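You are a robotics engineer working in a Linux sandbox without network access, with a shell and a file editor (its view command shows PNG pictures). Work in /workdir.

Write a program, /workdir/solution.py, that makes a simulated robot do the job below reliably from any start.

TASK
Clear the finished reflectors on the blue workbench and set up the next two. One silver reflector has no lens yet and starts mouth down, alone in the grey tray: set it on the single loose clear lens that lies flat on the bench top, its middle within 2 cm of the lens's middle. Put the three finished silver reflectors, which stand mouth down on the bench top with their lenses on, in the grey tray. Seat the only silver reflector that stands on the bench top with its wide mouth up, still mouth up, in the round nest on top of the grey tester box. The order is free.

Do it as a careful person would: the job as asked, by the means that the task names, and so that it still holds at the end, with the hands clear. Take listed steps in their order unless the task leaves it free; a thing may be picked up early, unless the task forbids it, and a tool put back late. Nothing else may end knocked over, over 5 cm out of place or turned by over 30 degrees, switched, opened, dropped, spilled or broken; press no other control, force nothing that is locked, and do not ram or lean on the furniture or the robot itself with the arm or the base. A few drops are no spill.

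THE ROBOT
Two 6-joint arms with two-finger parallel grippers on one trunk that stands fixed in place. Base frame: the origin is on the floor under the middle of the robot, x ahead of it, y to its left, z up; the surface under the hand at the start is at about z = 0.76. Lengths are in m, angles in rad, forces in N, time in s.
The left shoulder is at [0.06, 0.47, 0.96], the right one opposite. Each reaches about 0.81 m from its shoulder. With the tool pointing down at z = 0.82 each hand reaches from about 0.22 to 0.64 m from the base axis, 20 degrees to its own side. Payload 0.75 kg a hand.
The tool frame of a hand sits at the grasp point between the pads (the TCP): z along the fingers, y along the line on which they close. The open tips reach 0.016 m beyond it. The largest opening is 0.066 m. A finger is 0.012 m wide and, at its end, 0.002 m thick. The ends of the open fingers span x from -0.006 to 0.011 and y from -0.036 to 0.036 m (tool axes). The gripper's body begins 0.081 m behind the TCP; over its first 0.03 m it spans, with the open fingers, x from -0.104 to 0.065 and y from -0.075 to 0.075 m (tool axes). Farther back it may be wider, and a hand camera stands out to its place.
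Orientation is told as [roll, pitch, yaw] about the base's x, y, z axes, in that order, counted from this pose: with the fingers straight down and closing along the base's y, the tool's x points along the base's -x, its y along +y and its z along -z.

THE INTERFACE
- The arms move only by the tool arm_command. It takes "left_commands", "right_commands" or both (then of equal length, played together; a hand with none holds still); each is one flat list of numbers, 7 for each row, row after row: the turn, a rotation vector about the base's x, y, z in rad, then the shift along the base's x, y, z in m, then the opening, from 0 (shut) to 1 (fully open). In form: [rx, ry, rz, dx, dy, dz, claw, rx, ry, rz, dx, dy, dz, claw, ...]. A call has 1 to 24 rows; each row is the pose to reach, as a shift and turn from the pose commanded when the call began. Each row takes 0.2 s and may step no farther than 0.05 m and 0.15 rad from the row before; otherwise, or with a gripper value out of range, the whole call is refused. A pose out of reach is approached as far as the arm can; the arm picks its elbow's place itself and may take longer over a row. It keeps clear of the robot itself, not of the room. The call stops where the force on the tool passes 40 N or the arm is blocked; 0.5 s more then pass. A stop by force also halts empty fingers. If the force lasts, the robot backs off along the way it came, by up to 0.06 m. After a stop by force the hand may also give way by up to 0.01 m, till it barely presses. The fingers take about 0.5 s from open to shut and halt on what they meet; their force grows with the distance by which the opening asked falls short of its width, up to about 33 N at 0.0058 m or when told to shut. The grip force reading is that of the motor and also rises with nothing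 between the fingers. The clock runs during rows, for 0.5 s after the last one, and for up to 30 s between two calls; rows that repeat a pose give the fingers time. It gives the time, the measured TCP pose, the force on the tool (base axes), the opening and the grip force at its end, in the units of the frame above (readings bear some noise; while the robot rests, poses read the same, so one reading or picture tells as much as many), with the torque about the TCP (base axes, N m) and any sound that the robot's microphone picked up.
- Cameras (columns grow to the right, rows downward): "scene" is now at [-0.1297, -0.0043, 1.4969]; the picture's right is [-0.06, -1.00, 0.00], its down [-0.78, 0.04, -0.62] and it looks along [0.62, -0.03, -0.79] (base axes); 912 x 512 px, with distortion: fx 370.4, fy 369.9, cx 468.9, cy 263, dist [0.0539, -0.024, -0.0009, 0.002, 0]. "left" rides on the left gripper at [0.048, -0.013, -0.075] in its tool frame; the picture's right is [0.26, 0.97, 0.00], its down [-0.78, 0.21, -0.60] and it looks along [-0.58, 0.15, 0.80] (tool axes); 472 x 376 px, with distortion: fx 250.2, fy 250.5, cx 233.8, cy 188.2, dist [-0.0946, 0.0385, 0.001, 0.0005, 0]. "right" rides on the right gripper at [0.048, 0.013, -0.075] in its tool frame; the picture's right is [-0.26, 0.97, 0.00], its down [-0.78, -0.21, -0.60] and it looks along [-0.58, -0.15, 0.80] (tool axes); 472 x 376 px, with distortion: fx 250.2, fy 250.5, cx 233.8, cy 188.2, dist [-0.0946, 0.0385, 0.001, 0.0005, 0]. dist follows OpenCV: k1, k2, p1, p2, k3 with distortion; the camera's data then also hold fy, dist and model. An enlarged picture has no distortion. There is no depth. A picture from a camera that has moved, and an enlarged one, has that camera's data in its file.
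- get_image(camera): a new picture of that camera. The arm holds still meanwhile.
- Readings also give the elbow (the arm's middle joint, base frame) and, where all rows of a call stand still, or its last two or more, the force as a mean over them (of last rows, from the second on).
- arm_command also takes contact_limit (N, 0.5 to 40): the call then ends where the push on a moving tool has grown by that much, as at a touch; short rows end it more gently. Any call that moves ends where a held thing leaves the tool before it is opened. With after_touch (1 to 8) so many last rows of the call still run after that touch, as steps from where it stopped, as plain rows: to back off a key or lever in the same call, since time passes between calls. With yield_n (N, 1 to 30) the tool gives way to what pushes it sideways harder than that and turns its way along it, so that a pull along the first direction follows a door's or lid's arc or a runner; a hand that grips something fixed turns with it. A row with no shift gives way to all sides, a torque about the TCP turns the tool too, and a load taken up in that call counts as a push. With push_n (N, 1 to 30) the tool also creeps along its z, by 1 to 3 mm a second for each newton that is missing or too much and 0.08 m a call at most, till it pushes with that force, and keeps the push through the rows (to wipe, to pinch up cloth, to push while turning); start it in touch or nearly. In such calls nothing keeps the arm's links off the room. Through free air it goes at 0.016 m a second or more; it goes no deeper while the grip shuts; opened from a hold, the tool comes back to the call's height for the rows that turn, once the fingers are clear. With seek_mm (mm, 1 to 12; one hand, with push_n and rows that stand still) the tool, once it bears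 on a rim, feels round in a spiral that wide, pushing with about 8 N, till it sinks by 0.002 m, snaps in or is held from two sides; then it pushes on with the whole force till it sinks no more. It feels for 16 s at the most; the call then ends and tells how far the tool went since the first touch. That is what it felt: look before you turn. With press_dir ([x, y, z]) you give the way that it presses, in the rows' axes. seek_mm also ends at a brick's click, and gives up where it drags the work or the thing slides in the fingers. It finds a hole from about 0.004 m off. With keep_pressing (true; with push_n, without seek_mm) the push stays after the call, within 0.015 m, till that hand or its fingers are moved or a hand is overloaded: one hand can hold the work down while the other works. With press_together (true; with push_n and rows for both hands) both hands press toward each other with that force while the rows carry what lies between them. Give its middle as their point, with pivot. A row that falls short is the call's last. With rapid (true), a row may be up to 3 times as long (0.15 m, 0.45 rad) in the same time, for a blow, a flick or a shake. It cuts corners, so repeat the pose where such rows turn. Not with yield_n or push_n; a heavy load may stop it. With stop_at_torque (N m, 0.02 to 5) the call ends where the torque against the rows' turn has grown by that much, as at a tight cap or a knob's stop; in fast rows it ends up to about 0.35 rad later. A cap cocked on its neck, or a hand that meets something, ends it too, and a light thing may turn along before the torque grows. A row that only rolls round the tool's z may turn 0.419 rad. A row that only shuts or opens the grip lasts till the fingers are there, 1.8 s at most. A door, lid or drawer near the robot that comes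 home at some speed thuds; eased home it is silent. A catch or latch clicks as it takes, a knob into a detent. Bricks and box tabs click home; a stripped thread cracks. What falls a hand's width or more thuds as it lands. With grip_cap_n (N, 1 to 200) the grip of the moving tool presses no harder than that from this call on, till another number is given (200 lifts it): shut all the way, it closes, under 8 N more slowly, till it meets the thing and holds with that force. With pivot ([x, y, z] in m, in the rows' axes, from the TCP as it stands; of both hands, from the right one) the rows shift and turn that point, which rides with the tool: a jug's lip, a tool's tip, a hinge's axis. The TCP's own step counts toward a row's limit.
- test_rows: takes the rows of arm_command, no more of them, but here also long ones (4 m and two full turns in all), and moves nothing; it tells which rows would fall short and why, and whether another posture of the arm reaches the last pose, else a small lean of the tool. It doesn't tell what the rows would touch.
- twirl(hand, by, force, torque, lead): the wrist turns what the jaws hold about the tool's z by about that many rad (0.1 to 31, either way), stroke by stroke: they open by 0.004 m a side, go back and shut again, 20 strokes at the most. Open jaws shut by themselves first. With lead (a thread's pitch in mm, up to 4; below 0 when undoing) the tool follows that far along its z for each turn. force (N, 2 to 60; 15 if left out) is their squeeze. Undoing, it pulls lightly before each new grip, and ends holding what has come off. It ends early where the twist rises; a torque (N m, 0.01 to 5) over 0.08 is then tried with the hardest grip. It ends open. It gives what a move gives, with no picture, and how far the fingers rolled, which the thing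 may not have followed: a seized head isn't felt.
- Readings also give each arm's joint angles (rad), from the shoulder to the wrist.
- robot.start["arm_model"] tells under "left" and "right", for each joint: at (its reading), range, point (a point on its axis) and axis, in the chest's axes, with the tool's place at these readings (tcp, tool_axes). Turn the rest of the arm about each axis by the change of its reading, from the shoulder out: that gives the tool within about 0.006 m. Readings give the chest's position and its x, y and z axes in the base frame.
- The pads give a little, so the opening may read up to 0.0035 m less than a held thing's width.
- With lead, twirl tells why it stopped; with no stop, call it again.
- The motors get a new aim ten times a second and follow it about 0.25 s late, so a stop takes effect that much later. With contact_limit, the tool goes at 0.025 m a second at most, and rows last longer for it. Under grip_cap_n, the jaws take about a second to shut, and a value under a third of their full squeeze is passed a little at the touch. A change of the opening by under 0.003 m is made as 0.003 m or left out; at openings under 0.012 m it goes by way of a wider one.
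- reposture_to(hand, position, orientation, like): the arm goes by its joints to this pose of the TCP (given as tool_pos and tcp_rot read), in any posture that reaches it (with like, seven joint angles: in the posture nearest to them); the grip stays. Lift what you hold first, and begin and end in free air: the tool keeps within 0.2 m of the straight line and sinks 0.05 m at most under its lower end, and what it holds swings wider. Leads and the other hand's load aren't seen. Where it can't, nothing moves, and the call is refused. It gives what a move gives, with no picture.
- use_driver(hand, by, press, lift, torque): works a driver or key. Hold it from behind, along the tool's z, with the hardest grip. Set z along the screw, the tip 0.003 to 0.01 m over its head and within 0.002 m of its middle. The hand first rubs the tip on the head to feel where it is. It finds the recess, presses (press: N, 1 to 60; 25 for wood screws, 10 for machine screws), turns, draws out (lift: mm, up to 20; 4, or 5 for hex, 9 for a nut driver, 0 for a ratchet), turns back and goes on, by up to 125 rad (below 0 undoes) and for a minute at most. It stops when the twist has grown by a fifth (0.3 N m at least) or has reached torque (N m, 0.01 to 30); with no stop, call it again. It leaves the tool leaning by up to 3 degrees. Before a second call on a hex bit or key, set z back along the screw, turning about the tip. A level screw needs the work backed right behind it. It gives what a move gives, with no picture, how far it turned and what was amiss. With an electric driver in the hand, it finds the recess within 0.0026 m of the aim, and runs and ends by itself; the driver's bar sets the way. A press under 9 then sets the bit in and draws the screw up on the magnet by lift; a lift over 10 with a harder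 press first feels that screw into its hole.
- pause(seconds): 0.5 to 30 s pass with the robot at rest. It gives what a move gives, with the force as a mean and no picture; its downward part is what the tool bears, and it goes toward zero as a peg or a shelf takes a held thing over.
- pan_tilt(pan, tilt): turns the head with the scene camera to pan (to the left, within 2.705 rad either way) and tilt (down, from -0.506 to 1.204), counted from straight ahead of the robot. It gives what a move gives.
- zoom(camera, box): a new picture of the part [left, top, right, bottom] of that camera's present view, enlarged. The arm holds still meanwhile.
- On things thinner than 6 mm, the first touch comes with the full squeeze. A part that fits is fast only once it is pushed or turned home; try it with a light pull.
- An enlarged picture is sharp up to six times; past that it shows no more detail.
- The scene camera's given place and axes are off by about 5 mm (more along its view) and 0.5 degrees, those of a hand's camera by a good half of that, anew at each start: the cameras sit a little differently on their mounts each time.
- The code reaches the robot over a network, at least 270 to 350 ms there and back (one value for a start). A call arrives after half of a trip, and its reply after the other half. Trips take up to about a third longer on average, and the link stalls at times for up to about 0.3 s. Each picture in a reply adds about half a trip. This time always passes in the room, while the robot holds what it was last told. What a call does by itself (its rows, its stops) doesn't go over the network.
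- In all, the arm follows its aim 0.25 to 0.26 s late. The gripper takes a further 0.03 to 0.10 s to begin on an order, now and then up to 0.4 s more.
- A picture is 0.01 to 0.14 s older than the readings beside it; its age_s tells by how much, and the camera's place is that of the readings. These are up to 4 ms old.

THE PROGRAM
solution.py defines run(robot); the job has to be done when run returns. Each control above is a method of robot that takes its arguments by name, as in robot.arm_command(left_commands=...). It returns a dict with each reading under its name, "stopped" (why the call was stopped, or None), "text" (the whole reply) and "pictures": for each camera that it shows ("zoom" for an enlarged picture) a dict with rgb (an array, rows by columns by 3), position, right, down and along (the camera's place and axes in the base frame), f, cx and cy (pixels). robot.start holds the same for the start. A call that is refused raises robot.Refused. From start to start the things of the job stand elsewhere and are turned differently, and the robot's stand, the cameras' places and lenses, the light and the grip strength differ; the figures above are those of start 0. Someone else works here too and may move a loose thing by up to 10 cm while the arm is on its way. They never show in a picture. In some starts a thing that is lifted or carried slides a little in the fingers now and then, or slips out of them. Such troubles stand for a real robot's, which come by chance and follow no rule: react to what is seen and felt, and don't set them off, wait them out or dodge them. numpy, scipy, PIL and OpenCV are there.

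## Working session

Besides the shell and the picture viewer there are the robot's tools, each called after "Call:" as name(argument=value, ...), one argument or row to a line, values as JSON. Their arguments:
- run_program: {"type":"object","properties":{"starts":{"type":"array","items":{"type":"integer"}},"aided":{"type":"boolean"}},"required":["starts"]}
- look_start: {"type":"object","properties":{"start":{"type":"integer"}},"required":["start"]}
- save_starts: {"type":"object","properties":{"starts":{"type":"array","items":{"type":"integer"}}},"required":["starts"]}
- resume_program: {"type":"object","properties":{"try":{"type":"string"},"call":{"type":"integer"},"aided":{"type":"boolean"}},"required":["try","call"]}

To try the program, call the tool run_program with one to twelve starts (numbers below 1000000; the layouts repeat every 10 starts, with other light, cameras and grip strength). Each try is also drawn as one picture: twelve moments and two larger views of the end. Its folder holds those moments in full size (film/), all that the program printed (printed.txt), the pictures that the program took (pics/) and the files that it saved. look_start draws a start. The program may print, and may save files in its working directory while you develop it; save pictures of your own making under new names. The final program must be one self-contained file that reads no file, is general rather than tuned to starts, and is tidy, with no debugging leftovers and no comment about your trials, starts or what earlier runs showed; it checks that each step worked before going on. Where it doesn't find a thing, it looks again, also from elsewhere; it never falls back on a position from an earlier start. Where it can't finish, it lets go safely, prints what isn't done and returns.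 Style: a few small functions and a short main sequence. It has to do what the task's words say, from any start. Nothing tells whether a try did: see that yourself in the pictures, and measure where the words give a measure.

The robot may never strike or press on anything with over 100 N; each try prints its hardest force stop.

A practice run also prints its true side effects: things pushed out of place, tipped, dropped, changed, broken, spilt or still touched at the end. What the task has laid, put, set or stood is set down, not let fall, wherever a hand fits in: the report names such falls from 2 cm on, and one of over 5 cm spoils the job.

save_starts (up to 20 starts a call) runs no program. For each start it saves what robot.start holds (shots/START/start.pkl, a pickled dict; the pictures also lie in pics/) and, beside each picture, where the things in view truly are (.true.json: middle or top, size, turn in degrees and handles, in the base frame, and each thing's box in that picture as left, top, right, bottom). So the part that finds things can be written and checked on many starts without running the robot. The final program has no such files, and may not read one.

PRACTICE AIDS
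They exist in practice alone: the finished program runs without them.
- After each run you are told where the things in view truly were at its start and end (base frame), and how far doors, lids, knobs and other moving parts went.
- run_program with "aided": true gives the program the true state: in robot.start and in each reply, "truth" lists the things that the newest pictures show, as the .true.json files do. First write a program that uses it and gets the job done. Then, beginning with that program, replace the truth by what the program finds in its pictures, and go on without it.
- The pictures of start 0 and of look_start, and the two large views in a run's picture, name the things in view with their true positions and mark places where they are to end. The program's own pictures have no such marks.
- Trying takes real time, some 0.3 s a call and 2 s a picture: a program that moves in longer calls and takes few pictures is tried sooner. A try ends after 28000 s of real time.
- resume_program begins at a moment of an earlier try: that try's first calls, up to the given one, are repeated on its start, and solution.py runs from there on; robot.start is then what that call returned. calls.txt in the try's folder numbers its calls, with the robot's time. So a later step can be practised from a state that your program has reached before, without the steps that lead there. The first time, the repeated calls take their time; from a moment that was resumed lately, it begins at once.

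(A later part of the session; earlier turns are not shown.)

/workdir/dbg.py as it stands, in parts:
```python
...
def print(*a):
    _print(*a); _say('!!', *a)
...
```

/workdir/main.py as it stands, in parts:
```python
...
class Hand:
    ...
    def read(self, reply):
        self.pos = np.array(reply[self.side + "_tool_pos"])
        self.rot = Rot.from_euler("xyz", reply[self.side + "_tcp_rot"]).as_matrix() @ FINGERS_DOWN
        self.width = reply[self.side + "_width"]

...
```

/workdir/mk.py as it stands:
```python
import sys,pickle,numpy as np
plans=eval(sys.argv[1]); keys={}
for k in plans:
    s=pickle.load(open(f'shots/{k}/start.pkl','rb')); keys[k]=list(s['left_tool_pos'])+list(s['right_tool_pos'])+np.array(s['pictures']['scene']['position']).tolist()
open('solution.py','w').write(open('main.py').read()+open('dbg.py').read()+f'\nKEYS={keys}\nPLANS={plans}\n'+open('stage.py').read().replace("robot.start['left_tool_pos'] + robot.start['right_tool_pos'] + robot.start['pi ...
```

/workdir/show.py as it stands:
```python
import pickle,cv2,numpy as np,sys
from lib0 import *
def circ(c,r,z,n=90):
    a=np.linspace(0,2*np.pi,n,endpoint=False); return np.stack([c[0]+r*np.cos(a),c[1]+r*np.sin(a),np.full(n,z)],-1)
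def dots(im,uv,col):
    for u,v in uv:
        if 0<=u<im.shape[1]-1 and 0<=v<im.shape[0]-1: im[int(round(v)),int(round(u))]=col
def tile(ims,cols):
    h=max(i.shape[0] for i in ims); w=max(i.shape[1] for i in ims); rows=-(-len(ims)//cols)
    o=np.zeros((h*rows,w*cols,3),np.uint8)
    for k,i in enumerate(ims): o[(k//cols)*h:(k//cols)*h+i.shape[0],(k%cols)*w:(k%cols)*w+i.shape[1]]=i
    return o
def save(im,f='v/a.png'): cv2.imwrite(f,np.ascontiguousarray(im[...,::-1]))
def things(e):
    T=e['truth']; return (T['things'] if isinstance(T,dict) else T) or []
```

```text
truly, parts that move: right flap of the packing carton turns from -90 (shut) to 120 (open) degrees: 30 at the start, 30 to 30 on the way, 30 at the end; front flap of the packing carton turns from -90 (shut) to 120 (open) degrees: 35 at the start, 35 to 35 on the way, 35 at the end; count button slides from 0 (shut) to 3 (open) mm: -0 at the start, -0 to -0 on the way, -0 at the end; power switch turns from -12 (shut) to 12 (open) degrees: -12 at the start, -12 to -12 on the way, -12 at the end; test button slides from 0 (shut) to 3 (open) mm: -0 at the start, -0 to -0 on the way, -0 at the end; sensor arm turns from 0 (shut) to 120 (open) degrees: 120 at the start, 120 to 120 on the way, 120 at the end; back flap of the packing carton turns from -90 (shut) to 120 (open) degrees: 20 at the start, 20 to 20 on the way, 20 at the end; reset button slides from 0 (shut) to 3 (open) mm: -0 at the start, -0 to -0 on the way, -0 at the end

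start 797: the program ran to its end; ended at 380 s after 304 calls; force stops 0; side effects: none; picture: runs/014_start797/film.png
truly, at the start (base frame, m): reflector middle [0.578, 0.067, 0.787], turned -61.0 degrees; unbagged clear lens middle [0.465, 0.085, 0.761], turned -90.0 degrees; finished reflector middle [0.385, 0.165, 0.786], turned -90.0 degrees; grey work tray top [0.62, 0.07, 0.764], turned -88.0 degrees; finished reflector middle [0.45, 0.255, 0.786], turned -50.0 degrees; finished reflector middle [0.345, 0.265, 0.786], turned -10.0 degrees; reflector middle [0.453, -0.267, 0.783], turned -130.0 degrees; tester nest top [0.59, -0.305, 0.805], turned -90.0 degrees; bagged clear lens middle [0.391, -0.095, 0.774], turned -5.0 degrees; bagged clear lens middle [0.388, -0.096, 0.772], turned -22.0 degrees; bagged clear lens middle [0.386, -0.093, 0.769], turned -39.0 degrees; bagged clear lens middle [0.383, -0.095, 0.767], turned -56.0 degrees; bagged clear lens middle [0.381, -0.092, 0.764], turned -73.0 degrees; bagged clear lens middle [0.379, -0.093, 0.762], turned -90.0 degrees; lens bag middle [0.404, -0.084, 0.77]; frosted lens middle [0.59, -0.148, 0.765], turned -90.0 degrees
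truly, at the end (base frame, m): reflector middle [0.47, 0.087, 0.786], turned -25.0 degrees; unbagged clear lens middle [0.465, 0.085, 0.761], turned -90.0 degrees; finished reflector middle [0.574, 0.071, 0.79], turned -153.0 degrees; grey work tray top [0.619, 0.07, 0.764], turned -88.0 degrees; finished reflector middle [0.659, 0.161, 0.79], turned -105.0 degrees; finished reflector middle [0.57, 0.16, 0.79], turned -77.0 degrees; reflector middle [0.59, -0.304, 0.828], turned -124.0 degrees; tester nest top [0.59, -0.305, 0.805], turned -90.0 degrees; front flap of the packing carton middle [0.397, 0.448, 0.899], turned to 35.0 degrees (shut -90.0, open 120.0); rubber stamp middle [0.335, -0.495, 0.799], turned -90.0 degrees; felt polishing stick middle [0.29, 0.437, 0.77], turned -88.0 degrees; ink pad middle [0.405, -0.395, 0.768], turned -90.0 degrees; count button middle [0.408, -0.562, 0.799], slid to -0.0 (shut 0.0, open 0.003); right flap of the packing carton middle [0.566, 0.36, 0.905], turned to 30.0 degrees (shut -90.0, open 120.0); sponge middle [0.325, 0.57, 0.771]; reset button middle [0.408, -0.598, 0.799], slid to -0.0 (shut 0.0, open 0.003)
truly, parts that move: front flap of the packing carton turns from -90 (shut) to 120 (open) degrees: 35 at the start, 35 to 35 on the way, 35 at the end; count button slides from 0 (shut) to 3 (open) mm: -0 at the start, -0 to -0 on the way, -0 at the end; right flap of the packing carton turns from -90 (shut) to 120 (open) degrees: 30 at the start, 30 to 30 on the way, 30 at the end; power switch turns from -12 (shut) to 12 (open) degrees: -12 at the start, -12 to -12 on the way, -12 at the end; test button slides from 0 (shut) to 3 (open) mm: -0 at the start, -0 to -0 on the way, -0 at the end; sensor arm turns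 from 0 (shut) to 120 (open) degrees: 120 at the start, 120 to 120 on the way, 120 at the end; reset button slides from 0 (shut) to 3 (open) mm: -0 at the start, -0 to -0 on the way, -0 at the end; back flap of the packing carton turns from -90 (shut) to 120 (open) degrees: 20 at the start, 20 to 20 on the way, 20 at the end

start 808: the program ran to its end; ended at 384 s after 291 calls; force stops 0; side effects: none; picture: runs/014_start808/film.png
truly, at the start (base frame, m): reflector middle [0.578, 0.067, 0.787], turned -61.0 degrees; unbagged clear lens middle [0.456, 0.065, 0.761], turned -3.0 degrees; finished reflector middle [0.385, 0.165, 0.786], turned -90.0 degrees; grey work tray top [0.62, 0.07, 0.764], turned -88.0 degrees; finished reflector middle [0.45, 0.255, 0.786], turned -50.0 degrees; finished reflector middle [0.345, 0.265, 0.786], turned -10.0 degrees; reflector middle [0.47, -0.222, 0.783], turned 78.0 degrees; tester nest top [0.59, -0.305, 0.805], turned -90.0 degrees; bagged clear lens middle [0.391, -0.095, 0.774], turned -5.0 degrees; bagged clear lens middle [0.388, -0.096, 0.772], turned -22.0 degrees; bagged clear lens middle [0.386, -0.093, 0.769], turned -39.0 degrees; lens bag middle [0.404, -0.084, 0.77]; bagged clear lens middle [0.383, -0.095, 0.767], turned -56.0 degrees; bagged clear lens middle [0.381, -0.092, 0.764], turned -73.0 degrees; bagged clear lens middle [0.379, -0.093, 0.762], turned -90.0 degrees; front flap of the packing carton middle [0.397, 0.448, 0.899], turned to 35.0 degrees (shut -90.0, open 120.0)
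truly, at the end (base frame, m): reflector middle [0.458, 0.064, 0.786], turned -38.0 degrees; unbagged clear lens middle [0.455, 0.065, 0.761], turned -3.0 degrees; finished reflector middle [0.576, 0.066, 0.79], turned -151.0 degrees; grey work tray top [0.62, 0.069, 0.764], turned -88.0 degrees; finished reflector middle [0.659, 0.157, 0.79], turned -107.0 degrees; finished reflector middle [0.574, 0.153, 0.79], turned -81.0 degrees; reflector middle [0.59, -0.304, 0.828], turned 75.0 degrees; tester nest top [0.59, -0.305, 0.805], turned -90.0 degrees; front flap of the packing carton middle [0.397, 0.448, 0.899], turned to 35.0 degrees (shut -90.0, open 120.0); rubber stamp middle [0.335, -0.495, 0.799], turned -90.0 degrees; felt polishing stick middle [0.29, 0.437, 0.77], turned -88.0 degrees; ink pad middle [0.405, -0.395, 0.768], turned -90.0 degrees; count button middle [0.408, -0.562, 0.799], slid to -0.0 (shut 0.0, open 0.003); right flap of the packing carton middle [0.566, 0.36, 0.905], turned to 30.0 degrees (shut -90.0, open 120.0); sponge middle [0.325, 0.57, 0.771]; reset button middle [0.408, -0.598, 0.799], slid to -0.0 (shut 0.0, open 0.003)
truly, parts that move: front flap of the packing carton turns from -90 (shut) to 120 (open) degrees: 35 at the start, 35 to 35 on the way, 35 at the end; count button slides from 0 (shut) to 3 (open) mm: -0 at the start, -0 to -0 on the way, -0 at the end; right flap of the packing carton turns from -90 (shut) to 120 (open) degrees: 30 at the start, 30 to 30 on the way, 30 at the end; power switch turns from -12 (shut) to 12 (open) degrees: -12 at the start, -12 to -12 on the way, -12 at the end; test button slides from 0 (shut) to 3 (open) mm: -0 at the start, -0 to -0 on the way, -0 at the end; sensor arm turns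 from 0 (shut) to 120 (open) degrees: 120 at the start, 120 to 120 on the way, 120 at the end; reset button slides from 0 (shut) to 3 (open) mm: -0 at the start, -0 to -0 on the way, -0 at the end; back flap of the packing carton turns from -90 (shut) to 120 (open) degrees: 20 at the start, 20 to 20 on the way, 20 at the end

start 919: the program ran to its end; ended at 387 s after 303 calls; force stops 0; side effects: none; picture: runs/014_start919/film.png
truly, at the start (base frame, m): reflector middle [0.578, 0.067, 0.787], turned -61.0 degrees; unbagged clear lens middle [0.387, 0.062, 0.761], turned 37.0 degrees; finished reflector middle [0.385, 0.165, 0.786], turned -90.0 degrees; grey work tray top [0.62, 0.07, 0.764], turned -88.0 degrees; finished reflector middle [0.45, 0.255, 0.786], turned -50.0 degrees; finished reflector middle [0.345, 0.265, 0.786], turned -10.0 degrees; reflector middle [0.321, -0.268, 0.783], turned -32.0 degrees; tester nest top [0.59, -0.305, 0.805], turned -90.0 degrees; clear lens middle [0.385, 0.165, 0.761], turned -90.0 degrees; clear lens middle [0.345, 0.265, 0.761], turned -10.0 degrees; clear lens middle [0.45, 0.255, 0.761], turned -50.0 degrees; bagged clear lens middle [0.391, -0.095, 0.774], turned -5.0 degrees; bagged clear lens middle [0.388, -0.096, 0.772], turned -22.0 degrees; bagged clear lens middle [0.386, -0.093, 0.769], turned -39.0 degrees; bagged clear lens middle [0.383, -0.095, 0.767], turned -56.0 degrees; bagged clear lens middle [0.381, -0.092, 0.764], turned -73.0 degrees
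truly, at the end (base frame, m): reflector middle [0.393, 0.06, 0.786], turned -11.0 degrees; unbagged clear lens middle [0.387, 0.062, 0.761], turned 37.0 degrees; finished reflector middle [0.576, 0.07, 0.79], turned -152.0 degrees; grey work tray top [0.62, 0.07, 0.764], turned -88.0 degrees; finished reflector middle [0.658, 0.159, 0.79], turned -105.0 degrees; finished reflector middle [0.572, 0.157, 0.79], turned -76.0 degrees; reflector middle [0.589, -0.306, 0.828], turned -16.0 degrees; tester nest top [0.59, -0.305, 0.805], turned -90.0 degrees; front flap of the packing carton middle [0.397, 0.448, 0.899], turned to 35.0 degrees (shut -90.0, open 120.0); rubber stamp middle [0.335, -0.495, 0.799], turned -90.0 degrees; felt polishing stick middle [0.29, 0.437, 0.77], turned -88.0 degrees; ink pad middle [0.405, -0.395, 0.768], turned -90.0 degrees; count button middle [0.408, -0.562, 0.799], slid to -0.0 (shut 0.0, open 0.003); right flap of the packing carton middle [0.566, 0.36, 0.905], turned to 30.0 degrees (shut -90.0, open 120.0); reset button middle [0.408, -0.598, 0.799], slid to -0.0 (shut 0.0, open 0.003); sponge middle [0.325, 0.57, 0.771]
truly, parts that move: front flap of the packing carton turns from -90 (shut) to 120 (open) degrees: 35 at the start, 35 to 35 on the way, 35 at the end; count button slides from 0 (shut) to 3 (open) mm: -0 at the start, -0 to -0 on the way, -0 at the end; right flap of the packing carton turns from -90 (shut) to 120 (open) degrees: 30 at the start, 30 to 30 on the way, 30 at the end; power switch turns from -12 (shut) to 12 (open) degrees: -12 at the start, -12 to -12 on the way, -12 at the end; test button slides from 0 (shut) to 3 (open) mm: -0 at the start, -0 to -0 on the way, -0 at the end; sensor arm turns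 from 0 (shut) to 120 (open) degrees: 120 at the start, 120 to 120 on the way, 120 at the end; reset button slides from 0 (shut) to 3 (open) mm: -0 at the start, -0 to -0 on the way, -0 at the end; back flap of the packing carton turns from -90 (shut) to 120 (open) degrees: 20 at the start, 20 to 20 on the way, 20 at the end

start 5023: the program ran to its end; ended at 388 s after 307 calls; force stops 0; side effects: none; picture: runs/014_start5023/film.png
truly, at the start (base frame, m): reflector middle [0.578, 0.067, 0.787], turned -61.0 degrees; unbagged clear lens middle [0.429, 0.064, 0.761], turned 90.0 degrees; finished reflector middle [0.385, 0.165, 0.786], turned -90.0 degrees; grey work tray top [0.62, 0.07, 0.764], turned -88.0 degrees; finished reflector middle [0.45, 0.255, 0.786], turned -50.0 degrees; finished reflector middle [0.345, 0.265, 0.786], turned -10.0 degrees; reflector middle [0.417, -0.235, 0.783], turned 160.0 degrees; tester nest top [0.59, -0.305, 0.805], turned -90.0 degrees; clear lens middle [0.385, 0.165, 0.761], turned -90.0 degrees; clear lens middle [0.345, 0.265, 0.761], turned -10.0 degrees; clear lens middle [0.45, 0.255, 0.761], turned -50.0 degrees; bagged clear lens middle [0.391, -0.095, 0.774], turned -5.0 degrees; bagged clear lens middle [0.388, -0.096, 0.772], turned -22.0 degrees; bagged clear lens middle [0.386, -0.093, 0.769], turned -39.0 degrees; bagged clear lens middle [0.383, -0.095, 0.767], turned -56.0 degrees; bagged clear lens middle [0.381, -0.092, 0.764], turned -73.0 degrees
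truly, at the end (base frame, m): reflector middle [0.432, 0.063, 0.786], turned -24.0 degrees; unbagged clear lens middle [0.429, 0.063, 0.761], turned 90.0 degrees; finished reflector middle [0.571, 0.068, 0.79], turned -155.0 degrees; grey work tray top [0.62, 0.07, 0.764], turned -88.0 degrees; finished reflector middle [0.655, 0.156, 0.79], turned -106.0 degrees; finished reflector middle [0.569, 0.154, 0.79], turned -78.0 degrees; reflector middle [0.592, -0.306, 0.828], turned 156.0 degrees; tester nest top [0.59, -0.305, 0.805], turned -90.0 degrees; front flap of the packing carton middle [0.397, 0.448, 0.899], turned to 35.0 degrees (shut -90.0, open 120.0); felt polishing stick middle [0.29, 0.437, 0.77], turned -88.0 degrees; rubber stamp middle [0.335, -0.495, 0.799], turned -90.0 degrees; ink pad middle [0.405, -0.395, 0.768], turned -90.0 degrees; right flap of the packing carton middle [0.566, 0.36, 0.905], turned to 30.0 degrees (shut -90.0, open 120.0); sponge middle [0.325, 0.57, 0.771]; count button middle [0.408, -0.562, 0.799], slid to -0.0 (shut 0.0, open 0.003); left flap of the packing carton middle [0.535, 0.576, 0.907], turned to 25.0 degrees (shut -90.0, open 120.0)
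truly, parts that move: front flap of the packing carton turns from -90 (shut) to 120 (open) degrees: 35 at the start, 35 to 35 on the way, 35 at the end; right flap of the packing carton turns from -90 (shut) to 120 (open) degrees: 30 at the start, 30 to 30 on the way, 30 at the end; count button slides from 0 (shut) to 3 (open) mm: -0 at the start, -0 to -0 on the way, -0 at the end; power switch turns from -12 (shut) to 12 (open) degrees: -12 at the start, -12 to -12 on the way, -12 at the end; test button slides from 0 (shut) to 3 (open) mm: -0 at the start, -0 to -0 on the way, -0 at the end; sensor arm turns from 0 (shut) to 120 (open) degrees: 120 at the start, 120 to 120 on the way, 120 at the end; back flap of the packing carton turns from -90 (shut) to 120 (open) degrees: 20 at the start, 20 to 20 on the way, 20 at the end; reset button slides from 0 (shut) to 3 (open) mm: -0 at the start, -0 to -0 on the way, -0 at the end

start 6148: the program ran to its end; ended at 382 s after 303 calls; force stops 0; side effects: none; picture: runs/014_start6148/film.png
truly, at the start (base frame, m): reflector middle [0.578, 0.067, 0.787], turned -61.0 degrees; unbagged clear lens middle [0.456, 0.065, 0.761], turned -3.0 degrees; finished reflector middle [0.385, 0.165, 0.786], turned -90.0 degrees; grey work tray top [0.62, 0.07, 0.764], turned -88.0 degrees; finished reflector middle [0.45, 0.255, 0.786], turned -50.0 degrees; finished reflector middle [0.345, 0.265, 0.786], turned -10.0 degrees; reflector middle [0.47, -0.222, 0.783], turned 78.0 degrees; tester nest top [0.59, -0.305, 0.805], turned -90.0 degrees; bagged clear lens middle [0.391, -0.095, 0.774], turned -5.0 degrees; bagged clear lens middle [0.388, -0.096, 0.772], turned -22.0 degrees; bagged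 clear lens middle [0.386, -0.093, 0.769], turned -39.0 degrees; bagged clear lens middle [0.383, -0.095, 0.767], turned -56.0 degrees; bagged clear lens middle [0.381, -0.092, 0.764], turned -73.0 degrees; lens bag middle [0.404, -0.084, 0.77]; bagged clear lens middle [0.379, -0.093, 0.762], turned -90.0 degrees; front flap of the packing carton middle [0.397, 0.448, 0.899], turned to 35.0 degrees (shut -90.0, open 120.0)
truly, at the end (base frame, m): reflector middle [0.455, 0.063, 0.786], turned -40.0 degrees; unbagged clear lens middle [0.456, 0.065, 0.761], turned -3.0 degrees; finished reflector middle [0.569, 0.071, 0.79], turned -157.0 degrees; grey work tray top [0.619, 0.071, 0.764], turned -88.0 degrees; finished reflector middle [0.653, 0.159, 0.79], turned -94.0 degrees; finished reflector middle [0.57, 0.155, 0.79], turned -82.0 degrees; reflector middle [0.591, -0.304, 0.828], turned 76.0 degrees; tester nest top [0.59, -0.305, 0.805], turned -90.0 degrees; front flap of the packing carton middle [0.397, 0.448, 0.899], turned to 35.0 degrees (shut -90.0, open 120.0); rubber stamp middle [0.335, -0.495, 0.799], turned -90.0 degrees; felt polishing stick middle [0.29, 0.437, 0.77], turned -88.0 degrees; ink pad middle [0.405, -0.395, 0.768], turned -90.0 degrees; count button middle [0.408, -0.562, 0.799], slid to -0.0 (shut 0.0, open 0.003); right flap of the packing carton middle [0.566, 0.36, 0.905], turned to 30.0 degrees (shut -90.0, open 120.0); reset button middle [0.408, -0.598, 0.799], slid to -0.0 (shut 0.0, open 0.003); sponge middle [0.325, 0.57, 0.771]
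truly, parts that move: front flap of the packing carton turns from -90 (shut) to 120 (open) degrees: 35 at the start, 35 to 35 on the way, 35 at the end; count button slides from 0 (shut) to 3 (open) mm: -0 at the start, -0 to -0 on the way, -0 at the end; right flap of the packing carton turns from -90 (shut) to 120 (open) degrees: 30 at the start, 30 to 30 on the way, 30 at the end; power switch turns from -12 (shut) to 12 (open) degrees: -12 at the start, -12 to -12 on the way, -12 at the end; test button slides from 0 (shut) to 3 (open) mm: -0 at the start, -0 to -0 on the way, -0 at the end; sensor arm turns from 0 (shut) to 120 (open) degrees: 120 at the start, 120 to 120 on the way, 120 at the end; back flap of the packing carton turns from -90 (shut) to 120 (open) degrees: 20 at the start, 20 to 20 on the way, 20 at the end; reset button slides from 0 (shut) to 3 (open) mm: -0 at the start, -0 to -0 on the way, -0 at the end
```

```bash
cd /workdir
cat > mg.py <<'EOF'
import re,sys,glob,numpy as np,pickle
rows=[];sl=[];bad=[]
sh={'cal':[],'insp':[],'appr':[],'held':[]}
for d in sys.argv[1:]:
    L=open(d+'/dbg.txt').read().split('\n'); H=[]
    for i,l in enumerate(L):
        if l.startswith('check_hold'):
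            v=[float(x) for x in re.findall(r'-?\d+\.\d*',l)]; H.append(v)
        if l.startswith('transfer'):
            if len(H)==2: sl.append((np.abs(np.array(H[0])-H[1])[:5].round(1),d,H[0],H[1]))
            H=[]
        if l.startswith('!!') or 'TEXT' in l: bad.append((d,l[:120]))
        m=re.match(r'\s+fit#(\d+) share ([\d.]+)',l)
        if m:
            n=L[i+1]; k='cal' if int(m[1])<6 else 'insp' if n.startswith('inspect') else 'held' if n.startswith('check_hold') else 'appr'
            sh[k].append((float(m[2]),d[9:],int(m[1])))
for k,v in sh.items(): print(k,len(v),sorted(v)[:4])
A=np.array([s[0] for s in sl]); print('change in hold: max',A.max(0),'p90',np.percentile(A,90,axis=0))
for s in sorted(sl,key=lambda s:-max(s[0][:3].max(),s[0][3:].max()/1.5))[:5]: print(s[1][9:],s[2],s[3])
B=np.array([s[2] for s in sl]); n=B[:,2]>-15.5
for nm,b in (('neck',B[n]),('mouth',B[~n])): print(nm,len(b),'min',b.min(0),'max',b.max(0))
print(bad)
EOF
python3 mg.py runs/012_* runs/014_*
```

```text
cal 96 [(0.79, 'start700', 3), (0.8, 'start20', 3), (0.83, 'start5023', 3), (0.89, 'start6148', 3)]
insp 112 [(0.74, 'start7311', 18), (0.78, 'start353', 12), (0.78, 'start6148', 18), (0.79, 'start62', 18)]
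appr 160 [(0.68, 'start919', 9), (0.7, 'start919', 8), (0.72, 'start242', 15), (0.72, 'start464', 9)]
held 160 [(0.55, 'start242', 10), (0.58, 'start242', 11), (0.58, 'start464', 11), (0.59, 'start90905', 10)]
change in hold: max [0.6 1.5 4.3 3.6 1.4] p90 [0.2  0.1  0.81 0.5  0.9 ]
start90905 [0.0, -0.1, -19.2, -0.8, -1.6, 2.9] [-0.5, -1.6, -14.9, -0.6, -3.0, 2.9]
start700 [-0.9, 0.6, -9.0, 0.0, 3.3, 3.5] [-1.0, 0.2, -6.6, -3.6, 4.6, 3.3]
start20 [-0.6, -0.5, -19.3, 0.8, -2.4, 2.0] [-1.0, -1.4, -16.9, 0.7, -3.2, 2.0]
start797 [-1.0, 0.7, -8.9, -0.4, 3.7, 3.5] [-0.9, 0.6, -11.0, -1.7, 3.5, 3.5]
start131 [-0.9, 0.6, -9.8, 0.6, 2.8, 3.5] [-1.0, 0.6, -11.0, -1.6, 3.4, 3.5]
neck 64 min [ -1.2   0.2 -13.6  -1.2   0.8   3.1] max [-0.3  0.8 -6.5  1.8  4.2  3.9]
mouth 16 min [ -1.8  -0.7 -21.   -3.   -2.6   1.8] max [  0.1  -0.  -18.5   2.4  -1.2   3.2]
[('runs/012_start700', "   TEXT call 259 ['stopped in row 1 (left hand): the force on the tool passed its limit at 40 N (the readings are from a")]
```

View /workdir/runs/014_start919/film.png

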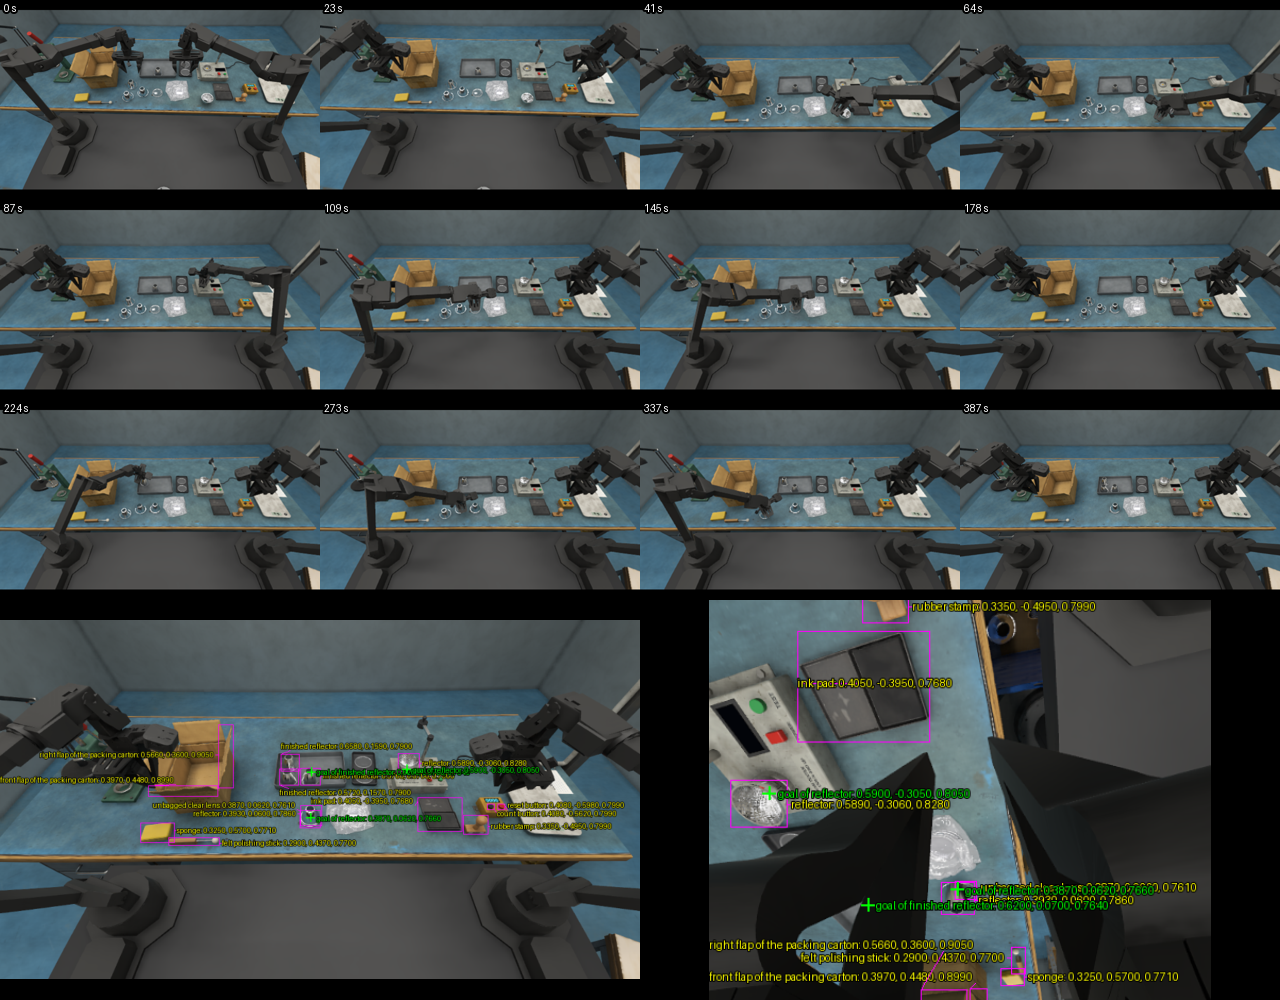

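```bash
cd /workdir && python3 mk.py "{10:('bench',[('slip',0,0,0.55),('slip',3,0,0.6)]),11:('bench',[('goal',0,(-0.02,-0.015)),('slip',2,1,0.5)]),12:('bench',[('bias',0,(0.0,0.05)),('slip',3,1,0.5)]),14:('bench',[('goal',0,(-0.05,0.0)),('bias',2,(0.02,-0.03)),('slip',3,1,0.15)])}" && python3 -c "import solution"
```

```text
(no output)
```

Call:
run_program(
  starts=[10,11,12,14],
  aided=true,
)

```text
start 10: the program ran to its end; ended at 503 s after 327 calls; force stops 0; side effects: none; picture: runs/015_start10/film.png
truly, at the start (base frame, m): reflector middle [0.578, 0.067, 0.787], turned -61.0 degrees; unbagged clear lens middle [0.415, 0.052, 0.761], turned -88.0 degrees; finished reflector middle [0.385, 0.165, 0.786], turned -90.0 degrees; grey work tray top [0.62, 0.07, 0.764], turned -88.0 degrees; finished reflector middle [0.45, 0.255, 0.786], turned -50.0 degrees; finished reflector middle [0.345, 0.265, 0.786], turned -10.0 degrees; reflector middle [0.407, -0.267, 0.783], turned -96.0 degrees; tester nest top [0.59, -0.305, 0.805], turned -90.0 degrees; front flap of the packing carton middle [0.397, 0.449, 0.899], turned to 35.0 degrees (shut -90.0, open 120.0); bagged clear lens middle [0.391, -0.095, 0.774], turned -5.0 degrees; bagged clear lens middle [0.388, -0.096, 0.772], turned -22.0 degrees; bagged clear lens middle [0.386, -0.093, 0.769], turned -39.0 degrees; right flap of the packing carton middle [0.565, 0.36, 0.905], turned to 30.0 degrees (shut -90.0, open 120.0); bagged clear lens middle [0.383, -0.095, 0.767], turned -56.0 degrees; bagged clear lens middle [0.381, -0.092, 0.764], turned -73.0 degrees; bagged clear lens middle [0.379, -0.093, 0.762], turned -90.0 degrees
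truly, at the end (base frame, m): reflector middle [0.614, -0.002, 0.787], turned -81.0 degrees; unbagged clear lens middle [0.415, 0.052, 0.761], turned -88.0 degrees; finished reflector middle [0.579, 0.065, 0.79], turned -152.0 degrees; grey work tray top [0.62, 0.07, 0.764], turned -88.0 degrees; finished reflector middle [0.659, 0.156, 0.79], turned -105.0 degrees; finished reflector middle [0.572, 0.153, 0.79], turned -76.0 degrees; reflector middle [0.407, -0.267, 0.783], turned -96.0 degrees; tester nest top [0.59, -0.305, 0.805], turned -90.0 degrees; front flap of the packing carton middle [0.397, 0.449, 0.899], turned to 35.0 degrees (shut -90.0, open 120.0); rubber stamp middle [0.335, -0.495, 0.799], turned -90.0 degrees; felt polishing stick middle [0.29, 0.437, 0.77], turned -88.0 degrees; ink pad middle [0.405, -0.395, 0.768], turned -90.0 degrees; count button middle [0.408, -0.562, 0.799], slid to -0.0 (shut 0.0, open 0.003); right flap of the packing carton middle [0.565, 0.36, 0.905], turned to 30.0 degrees (shut -90.0, open 120.0); sponge middle [0.325, 0.57, 0.771]; left flap of the packing carton middle [0.535, 0.576, 0.907], turned to 25.0 degrees (shut -90.0, open 120.0)
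truly, parts that move: front flap of the packing carton turns from -90 (shut) to 120 (open) degrees: 35 at the start, 35 to 35 on the way, 35 at the end; right flap of the packing carton turns from -90 (shut) to 120 (open) degrees: 30 at the start, 30 to 30 on the way, 30 at the end; count button slides from 0 (shut) to 3 (open) mm: -0 at the start, -0 to -0 on the way, -0 at the end; back flap of the packing carton turns from -90 (shut) to 120 (open) degrees: 20 at the start, 20 to 20 on the way, 20 at the end; reset button slides from 0 (shut) to 3 (open) mm: -0 at the start, -0 to -0 on the way, -0 at the end; left flap of the packing carton turns from -90 (shut) to 120 (open) degrees: 25 at the start, 25 to 25 on the way, 25 at the end
A step failed: the fingers are empty.
A step failed: the left hand does not see the thing where it should be.
A step failed: the left hand does not see the thing where it should be.
A step failed: the left hand does not see the thing where it should be.
A step failed: the left hand does not see the thing where it should be.
Not done: putting the bare reflector on the lens and the finished ones in the tray (1 of them could not be put in place).

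start 11: the program ran to its end; ended at 376 s after 278 calls; force stops 1, the hardest at 40 N; side effects: none; picture: runs/015_start11/film.png
truly, at the start (base frame, m): reflector middle [0.578, 0.067, 0.787], turned -61.0 degrees; unbagged clear lens middle [0.465, 0.085, 0.761], turned -90.0 degrees; finished reflector middle [0.385, 0.165, 0.786], turned -90.0 degrees; grey work tray top [0.62, 0.07, 0.764], turned -88.0 degrees; finished reflector middle [0.45, 0.255, 0.786], turned -50.0 degrees; finished reflector middle [0.345, 0.265, 0.786], turned -10.0 degrees; reflector middle [0.424, -0.249, 0.783], turned -76.0 degrees; tester nest top [0.59, -0.305, 0.805], turned -90.0 degrees; front flap of the packing carton middle [0.397, 0.449, 0.899], turned to 35.0 degrees (shut -90.0, open 120.0); right flap of the packing carton middle [0.565, 0.36, 0.905], turned to 30.0 degrees (shut -90.0, open 120.0); clear lens middle [0.345, 0.265, 0.761], turned -10.0 degrees; bagged clear lens middle [0.391, -0.095, 0.774], turned -5.0 degrees; bagged clear lens middle [0.388, -0.096, 0.772], turned -22.0 degrees; bagged clear lens middle [0.386, -0.093, 0.769], turned -39.0 degrees; clear lens middle [0.45, 0.255, 0.761], turned -50.0 degrees; bagged clear lens middle [0.383, -0.095, 0.767], turned -56.0 degrees
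truly, at the end (base frame, m): reflector middle [0.463, 0.079, 0.786], turned -20.0 degrees; unbagged clear lens middle [0.463, 0.087, 0.761], turned -92.0 degrees; finished reflector middle [0.577, 0.002, 0.79], turned -158.0 degrees; finished reflector middle [0.609, 0.167, 0.79], turned -86.0 degrees; finished reflector middle [0.576, 0.088, 0.79], turned -89.0 degrees; reflector middle [0.424, -0.249, 0.783], turned -76.0 degrees; tester nest top [0.59, -0.305, 0.805], turned -90.0 degrees; front flap of the packing carton middle [0.397, 0.449, 0.899], turned to 35.0 degrees (shut -90.0, open 120.0); felt polishing stick middle [0.29, 0.437, 0.77], turned -88.0 degrees; rubber stamp middle [0.335, -0.495, 0.799], turned -90.0 degrees; ink pad middle [0.405, -0.395, 0.768], turned -90.0 degrees; sponge middle [0.325, 0.57, 0.771]; right flap of the packing carton middle [0.565, 0.36, 0.905], turned to 30.0 degrees (shut -90.0, open 120.0); count button middle [0.408, -0.562, 0.799], slid to -0.0 (shut 0.0, open 0.003); left flap of the packing carton middle [0.535, 0.576, 0.907], turned to 25.0 degrees (shut -90.0, open 120.0); reset button middle [0.408, -0.598, 0.799], slid to -0.0 (shut 0.0, open 0.003)
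truly, parts that move: front flap of the packing carton turns from -90 (shut) to 120 (open) degrees: 35 at the start, 35 to 35 on the way, 35 at the end; right flap of the packing carton turns from -90 (shut) to 120 (open) degrees: 30 at the start, 30 to 30 on the way, 30 at the end; count button slides from 0 (shut) to 3 (open) mm: -0 at the start, -0 to -0 on the way, -0 at the end; back flap of the packing carton turns from -90 (shut) to 120 (open) degrees: 20 at the start, 20 to 20 on the way, 20 at the end; left flap of the packing carton turns from -90 (shut) to 120 (open) degrees: 25 at the start, 25 to 25 on the way, 25 at the end; reset button slides from 0 (shut) to 3 (open) mm: -0 at the start, -0 to -0 on the way, -0 at the end
A step failed: the fingers are empty.
A step failed: the left arm has met something.

start 12: the program ran to its end; ended at 422 s after 301 calls; force stops 0; side effects: none; picture: runs/015_start12/film.png
truly, at the start (base frame, m): reflector middle [0.578, 0.067, 0.787], turned -61.0 degrees; unbagged clear lens middle [0.338, 0.066, 0.761], turned 70.0 degrees; finished reflector middle [0.385, 0.165, 0.786], turned -90.0 degrees; grey work tray top [0.62, 0.07, 0.764], turned -88.0 degrees; finished reflector middle [0.45, 0.255, 0.786], turned -50.0 degrees; finished reflector middle [0.345, 0.265, 0.786], turned -10.0 degrees; reflector middle [0.454, -0.277, 0.783], turned 164.0 degrees; tester nest top [0.59, -0.305, 0.805], turned -90.0 degrees; bagged clear lens middle [0.391, -0.095, 0.774], turned -5.0 degrees; bagged clear lens middle [0.388, -0.096, 0.772], turned -22.0 degrees; bagged clear lens middle [0.386, -0.093, 0.769], turned -39.0 degrees; bagged clear lens middle [0.383, -0.095, 0.767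], turned -56.0 degrees; bagged clear lens middle [0.381, -0.092, 0.764], turned -73.0 degrees; lens bag middle [0.404, -0.084, 0.77]; bagged clear lens middle [0.379, -0.093, 0.762], turned -90.0 degrees; clear lens middle [0.385, 0.165, 0.761], turned -90.0 degrees
truly, at the end (base frame, m): reflector middle [0.337, 0.062, 0.786], turned -10.0 degrees; unbagged clear lens middle [0.338, 0.066, 0.761], turned 70.0 degrees; finished reflector middle [0.57, 0.067, 0.79], turned -113.0 degrees; grey work tray top [0.61, 0.071, 0.764], turned -88.0 degrees; finished reflector middle [0.645, 0.159, 0.79], turned -106.0 degrees; finished reflector middle [0.559, 0.154, 0.79], turned -83.0 degrees; reflector middle [0.454, -0.277, 0.783], turned 164.0 degrees; tester nest top [0.59, -0.305, 0.805], turned -90.0 degrees; front flap of the packing carton middle [0.397, 0.448, 0.899], turned to 35.0 degrees (shut -90.0, open 120.0); rubber stamp middle [0.335, -0.495, 0.799], turned -90.0 degrees; felt polishing stick middle [0.29, 0.437, 0.77], turned -88.0 degrees; ink pad middle [0.405, -0.395, 0.768], turned -90.0 degrees; right flap of the packing carton middle [0.566, 0.36, 0.905], turned to 30.0 degrees (shut -90.0, open 120.0); count button middle [0.408, -0.562, 0.799], slid to -0.0 (shut 0.0, open 0.003); sponge middle [0.325, 0.57, 0.771]; left flap of the packing carton middle [0.535, 0.576, 0.907], turned to 25.0 degrees (shut -90.0, open 120.0)
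truly, parts that move: front flap of the packing carton turns from -90 (shut) to 120 (open) degrees: 35 at the start, 35 to 35 on the way, 35 at the end; right flap of the packing carton turns from -90 (shut) to 120 (open) degrees: 30 at the start, 30 to 30 on the way, 30 at the end; count button slides from 0 (shut) to 3 (open) mm: -0 at the start, -0 to -0 on the way, -0 at the end; back flap of the packing carton turns from -90 (shut) to 120 (open) degrees: 20 at the start, 20 to 20 on the way, 20 at the end; left flap of the packing carton turns from -90 (shut) to 120 (open) degrees: 25 at the start, 25 to 25 on the way, 25 at the end
A step failed: something has been moved.
A step failed: the fingers are empty.

start 14: the program ran to its end; ended at 527 s after 345 calls; force stops 0; side effects: none; picture: runs/015_start14/film.png
truly, at the start (base frame, m): reflector middle [0.578, 0.067, 0.787], turned -61.0 degrees; unbagged clear lens middle [0.44, 0.063, 0.761], turned 67.0 degrees; finished reflector middle [0.385, 0.165, 0.786], turned -90.0 degrees; grey work tray top [0.62, 0.07, 0.764], turned -88.0 degrees; finished reflector middle [0.45, 0.255, 0.786], turned -50.0 degrees; finished reflector middle [0.345, 0.265, 0.786], turned -10.0 degrees; reflector middle [0.363, -0.249, 0.783], turned 51.0 degrees; tester nest top [0.59, -0.305, 0.805], turned -90.0 degrees; bagged clear lens middle [0.391, -0.095, 0.774], turned -5.0 degrees; bagged clear lens middle [0.388, -0.096, 0.772], turned -22.0 degrees; bagged clear lens middle [0.386, -0.093, 0.769], turned -39.0 degrees; bagged clear lens middle [0.383, -0.095, 0.767], turned -56.0 degrees; bagged clear lens middle [0.381, -0.092, 0.764], turned -73.0 degrees; bagged clear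 lens middle [0.379, -0.093, 0.762], turned -90.0 degrees; lens bag middle [0.404, -0.084, 0.77]; clear lens middle [0.385, 0.165, 0.761], turned -90.0 degrees
truly, at the end (base frame, m): reflector middle [0.444, 0.063, 0.786], turned -10.0 degrees; unbagged clear lens middle [0.438, 0.064, 0.761], turned 66.0 degrees; finished reflector middle [0.655, 0.16, 0.79], turned -141.0 degrees; grey work tray top [0.62, 0.07, 0.764], turned -88.0 degrees; finished reflector middle [0.635, 0.087, 0.789], turned 105.0 degrees; finished reflector middle [0.577, 0.067, 0.79], turned -84.0 degrees; reflector middle [0.363, -0.249, 0.783], turned 51.0 degrees; tester nest top [0.59, -0.305, 0.805], turned -90.0 degrees; front flap of the packing carton middle [0.397, 0.448, 0.899], turned to 35.0 degrees (shut -90.0, open 120.0); felt polishing stick middle [0.29, 0.437, 0.77], turned -88.0 degrees; rubber stamp middle [0.335, -0.495, 0.799], turned -90.0 degrees; ink pad middle [0.405, -0.395, 0.768], turned -90.0 degrees; right flap of the packing carton middle [0.566, 0.36, 0.905], turned to 30.0 degrees (shut -90.0, open 120.0); sponge middle [0.325, 0.57, 0.771]; count button middle [0.408, -0.562, 0.799], slid to -0.0 (shut 0.0, open 0.003); left flap of the packing carton middle [0.535, 0.576, 0.907], turned to 25.0 degrees (shut -90.0, open 120.0)
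truly, parts that move: front flap of the packing carton turns from -90 (shut) to 120 (open) degrees: 35 at the start, 35 to 35 on the way, 35 at the end; right flap of the packing carton turns from -90 (shut) to 120 (open) degrees: 30 at the start, 30 to 30 on the way, 30 at the end; count button slides from 0 (shut) to 3 (open) mm: -0 at the start, -0 to -0 on the way, -0 at the end; back flap of the packing carton turns from -90 (shut) to 120 (open) degrees: 20 at the start, 20 to 20 on the way, 20 at the end; reset button slides from 0 (shut) to 3 (open) mm: -0 at the start, -0 to -0 on the way, -0 at the end; power switch turns from -12 (shut) to 12 (open) degrees: -12 at the start, -12 to -12 on the way, -12 at the end; test button slides from 0 (shut) to 3 (open) mm: -0 at the start, -0 to -0 on the way, -0 at the end; left flap of the packing carton turns from -90 (shut) to 120 (open) degrees: 25 at the start, 25 to 25 on the way, 25 at the end
A step failed: the left hand does not see the thing where it should be.
A step failed: the fingers are empty.
A step failed: the reflector is out of reach.
A step failed: the reflector is out of reach.
A step failed: the left hand does not see the thing where it should be.
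Not done: putting the bare reflector on the lens and the finished ones in the tray (1 of them could not be put in place).
```

```bash
cd /workdir; for s in 10 14; do echo == $s; grep -E "STAGE|^survey|!!|^transfer|^inspect|TEXT" runs/015_start$s/dbg.txt | sed -E 's/tray .* necks//' | cut -c1-190; done; grep -B3 "!! A step failed: the left hand does not" runs/015_start10/dbg.txt | head -8;  grep -B6 -A3 "has met" runs/015_start11/dbg.txt | cut -c1-170
```

```text
== 10
survey call 19  ['593.8 73.5 810.0', '461.9 263.0 810.0', '395.9 172.0 810.0', '355.5 272.6 810.0'] lens 426.4 58.0 763.0
inspect call 22 at 426.4 58.0 763.0 offset -17.5 -12.6 -7.5
inspect call 27 at 593.8 73.5 810.0 offset -14.0 -8.7 6.9
STAGE ('slip', 0, 0, 0.55) call 51 540.7 49.9 870.8 w 0.0
!! A step failed: the fingers are empty.
survey call 69  ['293.2 368.7 784.2 ax [ 0.21 -0.52  0.83]', '461.0 263.5 810.0', '395.1 172.3 810.0', '354.6 273.1 810.0'] lens 425.4 58.3 763.0
inspect call 72 at 425.4 58.3 763.0 offset -15.2 -12.6 -7.1
!! A step failed: the left hand does not see the thing where it should be.
survey call 91  ['297.2 370.9 779.0 ax [ 0.22 -0.5   0.84]', '461.8 262.9 810.0', '396.0 171.9 810.0', '355.5 272.7 810.0'] lens 426.2 58.1 763.0
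inspect call 94 at 426.2 58.1 763.0 offset -15.8 -12.4 -7.3
!! A step failed: the left hand does not see the thing where it should be.
survey call 114  ['293.7 369.1 783.6 ax [ 0.21 -0.48  0.85]', '461.0 263.4 810.0', '395.1 172.3 810.0', '354.7 273.0 810.0'] lens 425.2 58.6 763.0
inspect call 117 at 425.2 58.6 763.0 offset -15.1 -13.1 -7.4
!! A step failed: the left hand does not see the thing where it should be.
survey call 137  ['294.2 369.7 782.5 ax [ 0.23 -0.51  0.83]', '461.2 263.4 810.0', '395.1 172.3 810.0', '354.6 273.1 810.0'] lens 425.4 58.4 763.0
inspect call 140 at 425.4 58.4 763.0 offset -15.4 -12.7 -7.1
!! A step failed: the left hand does not see the thing where it should be.
survey call 160  ['290.9 366.9 787.8 ax [ 0.21 -0.51  0.83]', '461.1 263.4 810.0', '395.1 172.4 810.0', '354.7 273.1 810.0'] lens 425.4 58.3 763.0
inspect call 163 at 461.1 263.4 810.0 offset -18.6 -13.6 -4.2
transfer call 199 461.1 263.4 810.0 -> 672.1 165.4 764.0
survey call 215  ['292.2 367.0 785.7 ax [ 0.14 -0.55  0.82]', '680.0 165.7 810.0', '396.0 171.9 810.0', '355.5 272.5 810.0'] lens 426.4 58.0 763.0
inspect call 218 at 396.0 171.9 810.0 offset -19.7 -12.4 -4.5
transfer call 258 396.0 171.9 810.0 -> 589.4 74.7 764.0
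survey call 274  ['629.7 4.0 810.0', '680.6 164.9 810.0', '597.3 72.3 810.0', '355.5 272.5 810.0'] lens 426.4 58.0 763.0
inspect call 277 at 355.5 272.5 810.0 offset -20.7 -13.6 -5.2
transfer call 313 355.5 272.5 810.0 -> 587.2 161.7 764.0
survey call 327  ['629.6 4.1 810.0', '680.8 164.6 810.0', '597.2 72.1 810.0', '590.7 161.2 810.0'] lens 426.4 58.0 763.0
!! Not done: putting the bare reflector on the lens and the finished ones in the tray (1 of them could not be put in place).
== 14
survey call 19  ['571.9 74.5 810.0', '443.5 261.6 810.0', '379.1 171.6 810.0', '339.2 271.0 810.0'] lens 433.5 69.4 763.0
inspect call 22 at 433.5 69.4 763.0 offset 9.8 -13.4 -0.8
STAGE ('goal', 0, (-0.05, 0.0))
inspect call 28 at 571.9 74.5 810.0 offset 4.8 -10.7 0.7
transfer call 61 571.9 74.5 810.0 -> 383.5 69.4 763.0
survey call 75  ['389.5 68.4 810.0', '443.5 261.6 810.0', '379.1 171.6 810.0', '339.2 271.1 810.0'] lens 432.3 70.1 763.0
inspect call 78 at 389.5 68.4 810.0 offset 8.4 -13.0 1.9
transfer call 110 389.5 68.4 810.0 -> 432.3 70.1 763.0
survey call 124  ['437.5 70.7 810.0', '443.5 261.6 810.0', '379.1 171.6 810.0', '339.2 271.0 810.0'] lens 432.3 70.1 763.0
STAGE ('bias', 2, (0.02, -0.03))
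!! A step failed: the left hand does not see the thing where it should be.
survey call 141  ['437.5 70.7 810.0', '443.5 261.6 810.0', '379.1 171.6 810.0', '339.2 271.0 810.0'] lens 432.3 70.1 763.0
inspect call 144 at 443.5 261.6 810.0 offset 10.4 -11.5 3.8
STAGE ('slip', 3, 1, 0.15) call 166 583.5 191.2 873.6 w 0.0
!! A step failed: the fingers are empty.
survey call 185  ['436.4 70.6 810.0', '565.0 -123.7 815.5 ax [0.67 0.07 0.74]', '378.3 171.4 810.0', '338.5 270.8 810.0'] lens 432.3 70.1 763.0
!! A step failed: the reflector is out of reach.
survey call 200  ['436.4 70.6 810.0', '565.7 -123.9 814.8 ax [0.67 0.07 0.74]', '378.2 171.4 810.0', '338.4 270.8 810.0'] lens 432.3 70.1 763.0
!! A step failed: the reflector is out of reach.
survey call 215  ['436.4 70.6 810.0', '282.0 369.5 776.5 ax [ 0.24 -0.52  0.82]', '378.2 171.4 810.0', '338.4 270.8 810.0'] lens 432.3 70.1 763.0
inspect call 218 at 378.2 171.4 810.0 offset 10.4 -12.9 3.9
transfer call 250 378.2 171.4 810.0 -> 648.8 165.9 764.0
survey call 268  ['436.3 70.6 810.0', '279.1 366.9 781.4 ax [ 0.21 -0.52  0.83]', '651.3 169.4 810.0', '338.4 270.8 810.0'] lens 432.3 70.1 763.0
inspect call 271 at 338.4 270.8 810.0 offset 12.1 -11.3 3.9
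transfer call 308 338.4 270.8 810.0 -> 565.6 75.0 764.0
survey call 326  ['436.4 70.5 810.0', '280.2 367.1 780.1 ax [ 0.22 -0.46  0.86]', '650.1 168.9 810.0', '572.2 74.9 810.0'] lens 432.3 70.1 763.0
!! A step failed: the left hand does not see the thing where it should be.
survey call 345  ['436.4 70.6 810.0', '279.8 367.2 780.2 ax [ 0.22 -0.52  0.82]', '650.2 168.9 810.0', '572.2 74.9 810.0'] lens 432.3 70.1 763.0
!! Not done: putting the bare reflector on the lens and the finished ones in the tray (1 of them could not be put in place).
inspect call 72 at 425.4 58.3 763.0 offset -15.2 -12.6 -7.1
choose_grasp slope 31 heading 22 usual 52
   fit#12 share 0.53 d 1.2 9.5 -19.7 axis [ 12.5 -32.4]
!! A step failed: the left hand does not see the thing where it should be.
--
inspect call 94 at 426.2 58.1 763.0 offset -15.8 -12.4 -7.3
choose_grasp slope 31 heading 22 usual 52
   fit#14 share 0.53 d -3.0 7.0 -13.3 axis [ 13.2 -31.4]
jaws call 186 at 393.5 161.8 811.8 w 3.6 f [0.6, -6.8, 11.2]
creep call 190 at 393.2 163.6 824.5 err 0.3 -1.8 1.3 w 3.6 f [-2.3, 1.9, -8.0]
   fit#24 share 0.80 d 5.3 -0.3 0.8 axis [2.5 1.4]
check_hold edge -1.0 0.5 -11.2 axis [0.2 0.8] w 3.6
creep call 194 at 391.6 164.3 848.5 err 1.6 -0.5 2.1 w 3.6 f [-1.6, 2.7, -9.7]
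   TEXT call 198 ['stopped in row 1 (left hand): the force on the tool passed its limit at 40 N (the readings are from after the stop); the commanded pose is now the meas
!! A step failed: the left arm has met something.
lower True call 203 at 581.8 -9.5 822.0 f [-13.6, 11.6, 9.5]
jaws call 205 at 581.8 -9.3 822.3 w 8.3 f [10.9, -10.7, 5.1]
creep call 208 at 580.4 -7.4 822.0 err 0.8 -1.3 5.2 w 8.3 f [23.1, -22.0, -2.5]
```

```bash
cd /workdir && python3 - <<'EOF'
import pickle,cv2
from show import tile,save
ims=[]
for s,ks in ((10,(1,7)),(14,(4,-1)),(11,(3,)),(12,(4,))):
    SC=pickle.load(open(f'runs/015_start{s}/scenes.pkl','rb'))[0]
    ims+=[cv2.resize(SC[k]['rgb'][:420,150:800],(520,336),interpolation=cv2.INTER_AREA) for k in ks]
save(tile(ims,3))
EOF
```

```text
(no output)
```

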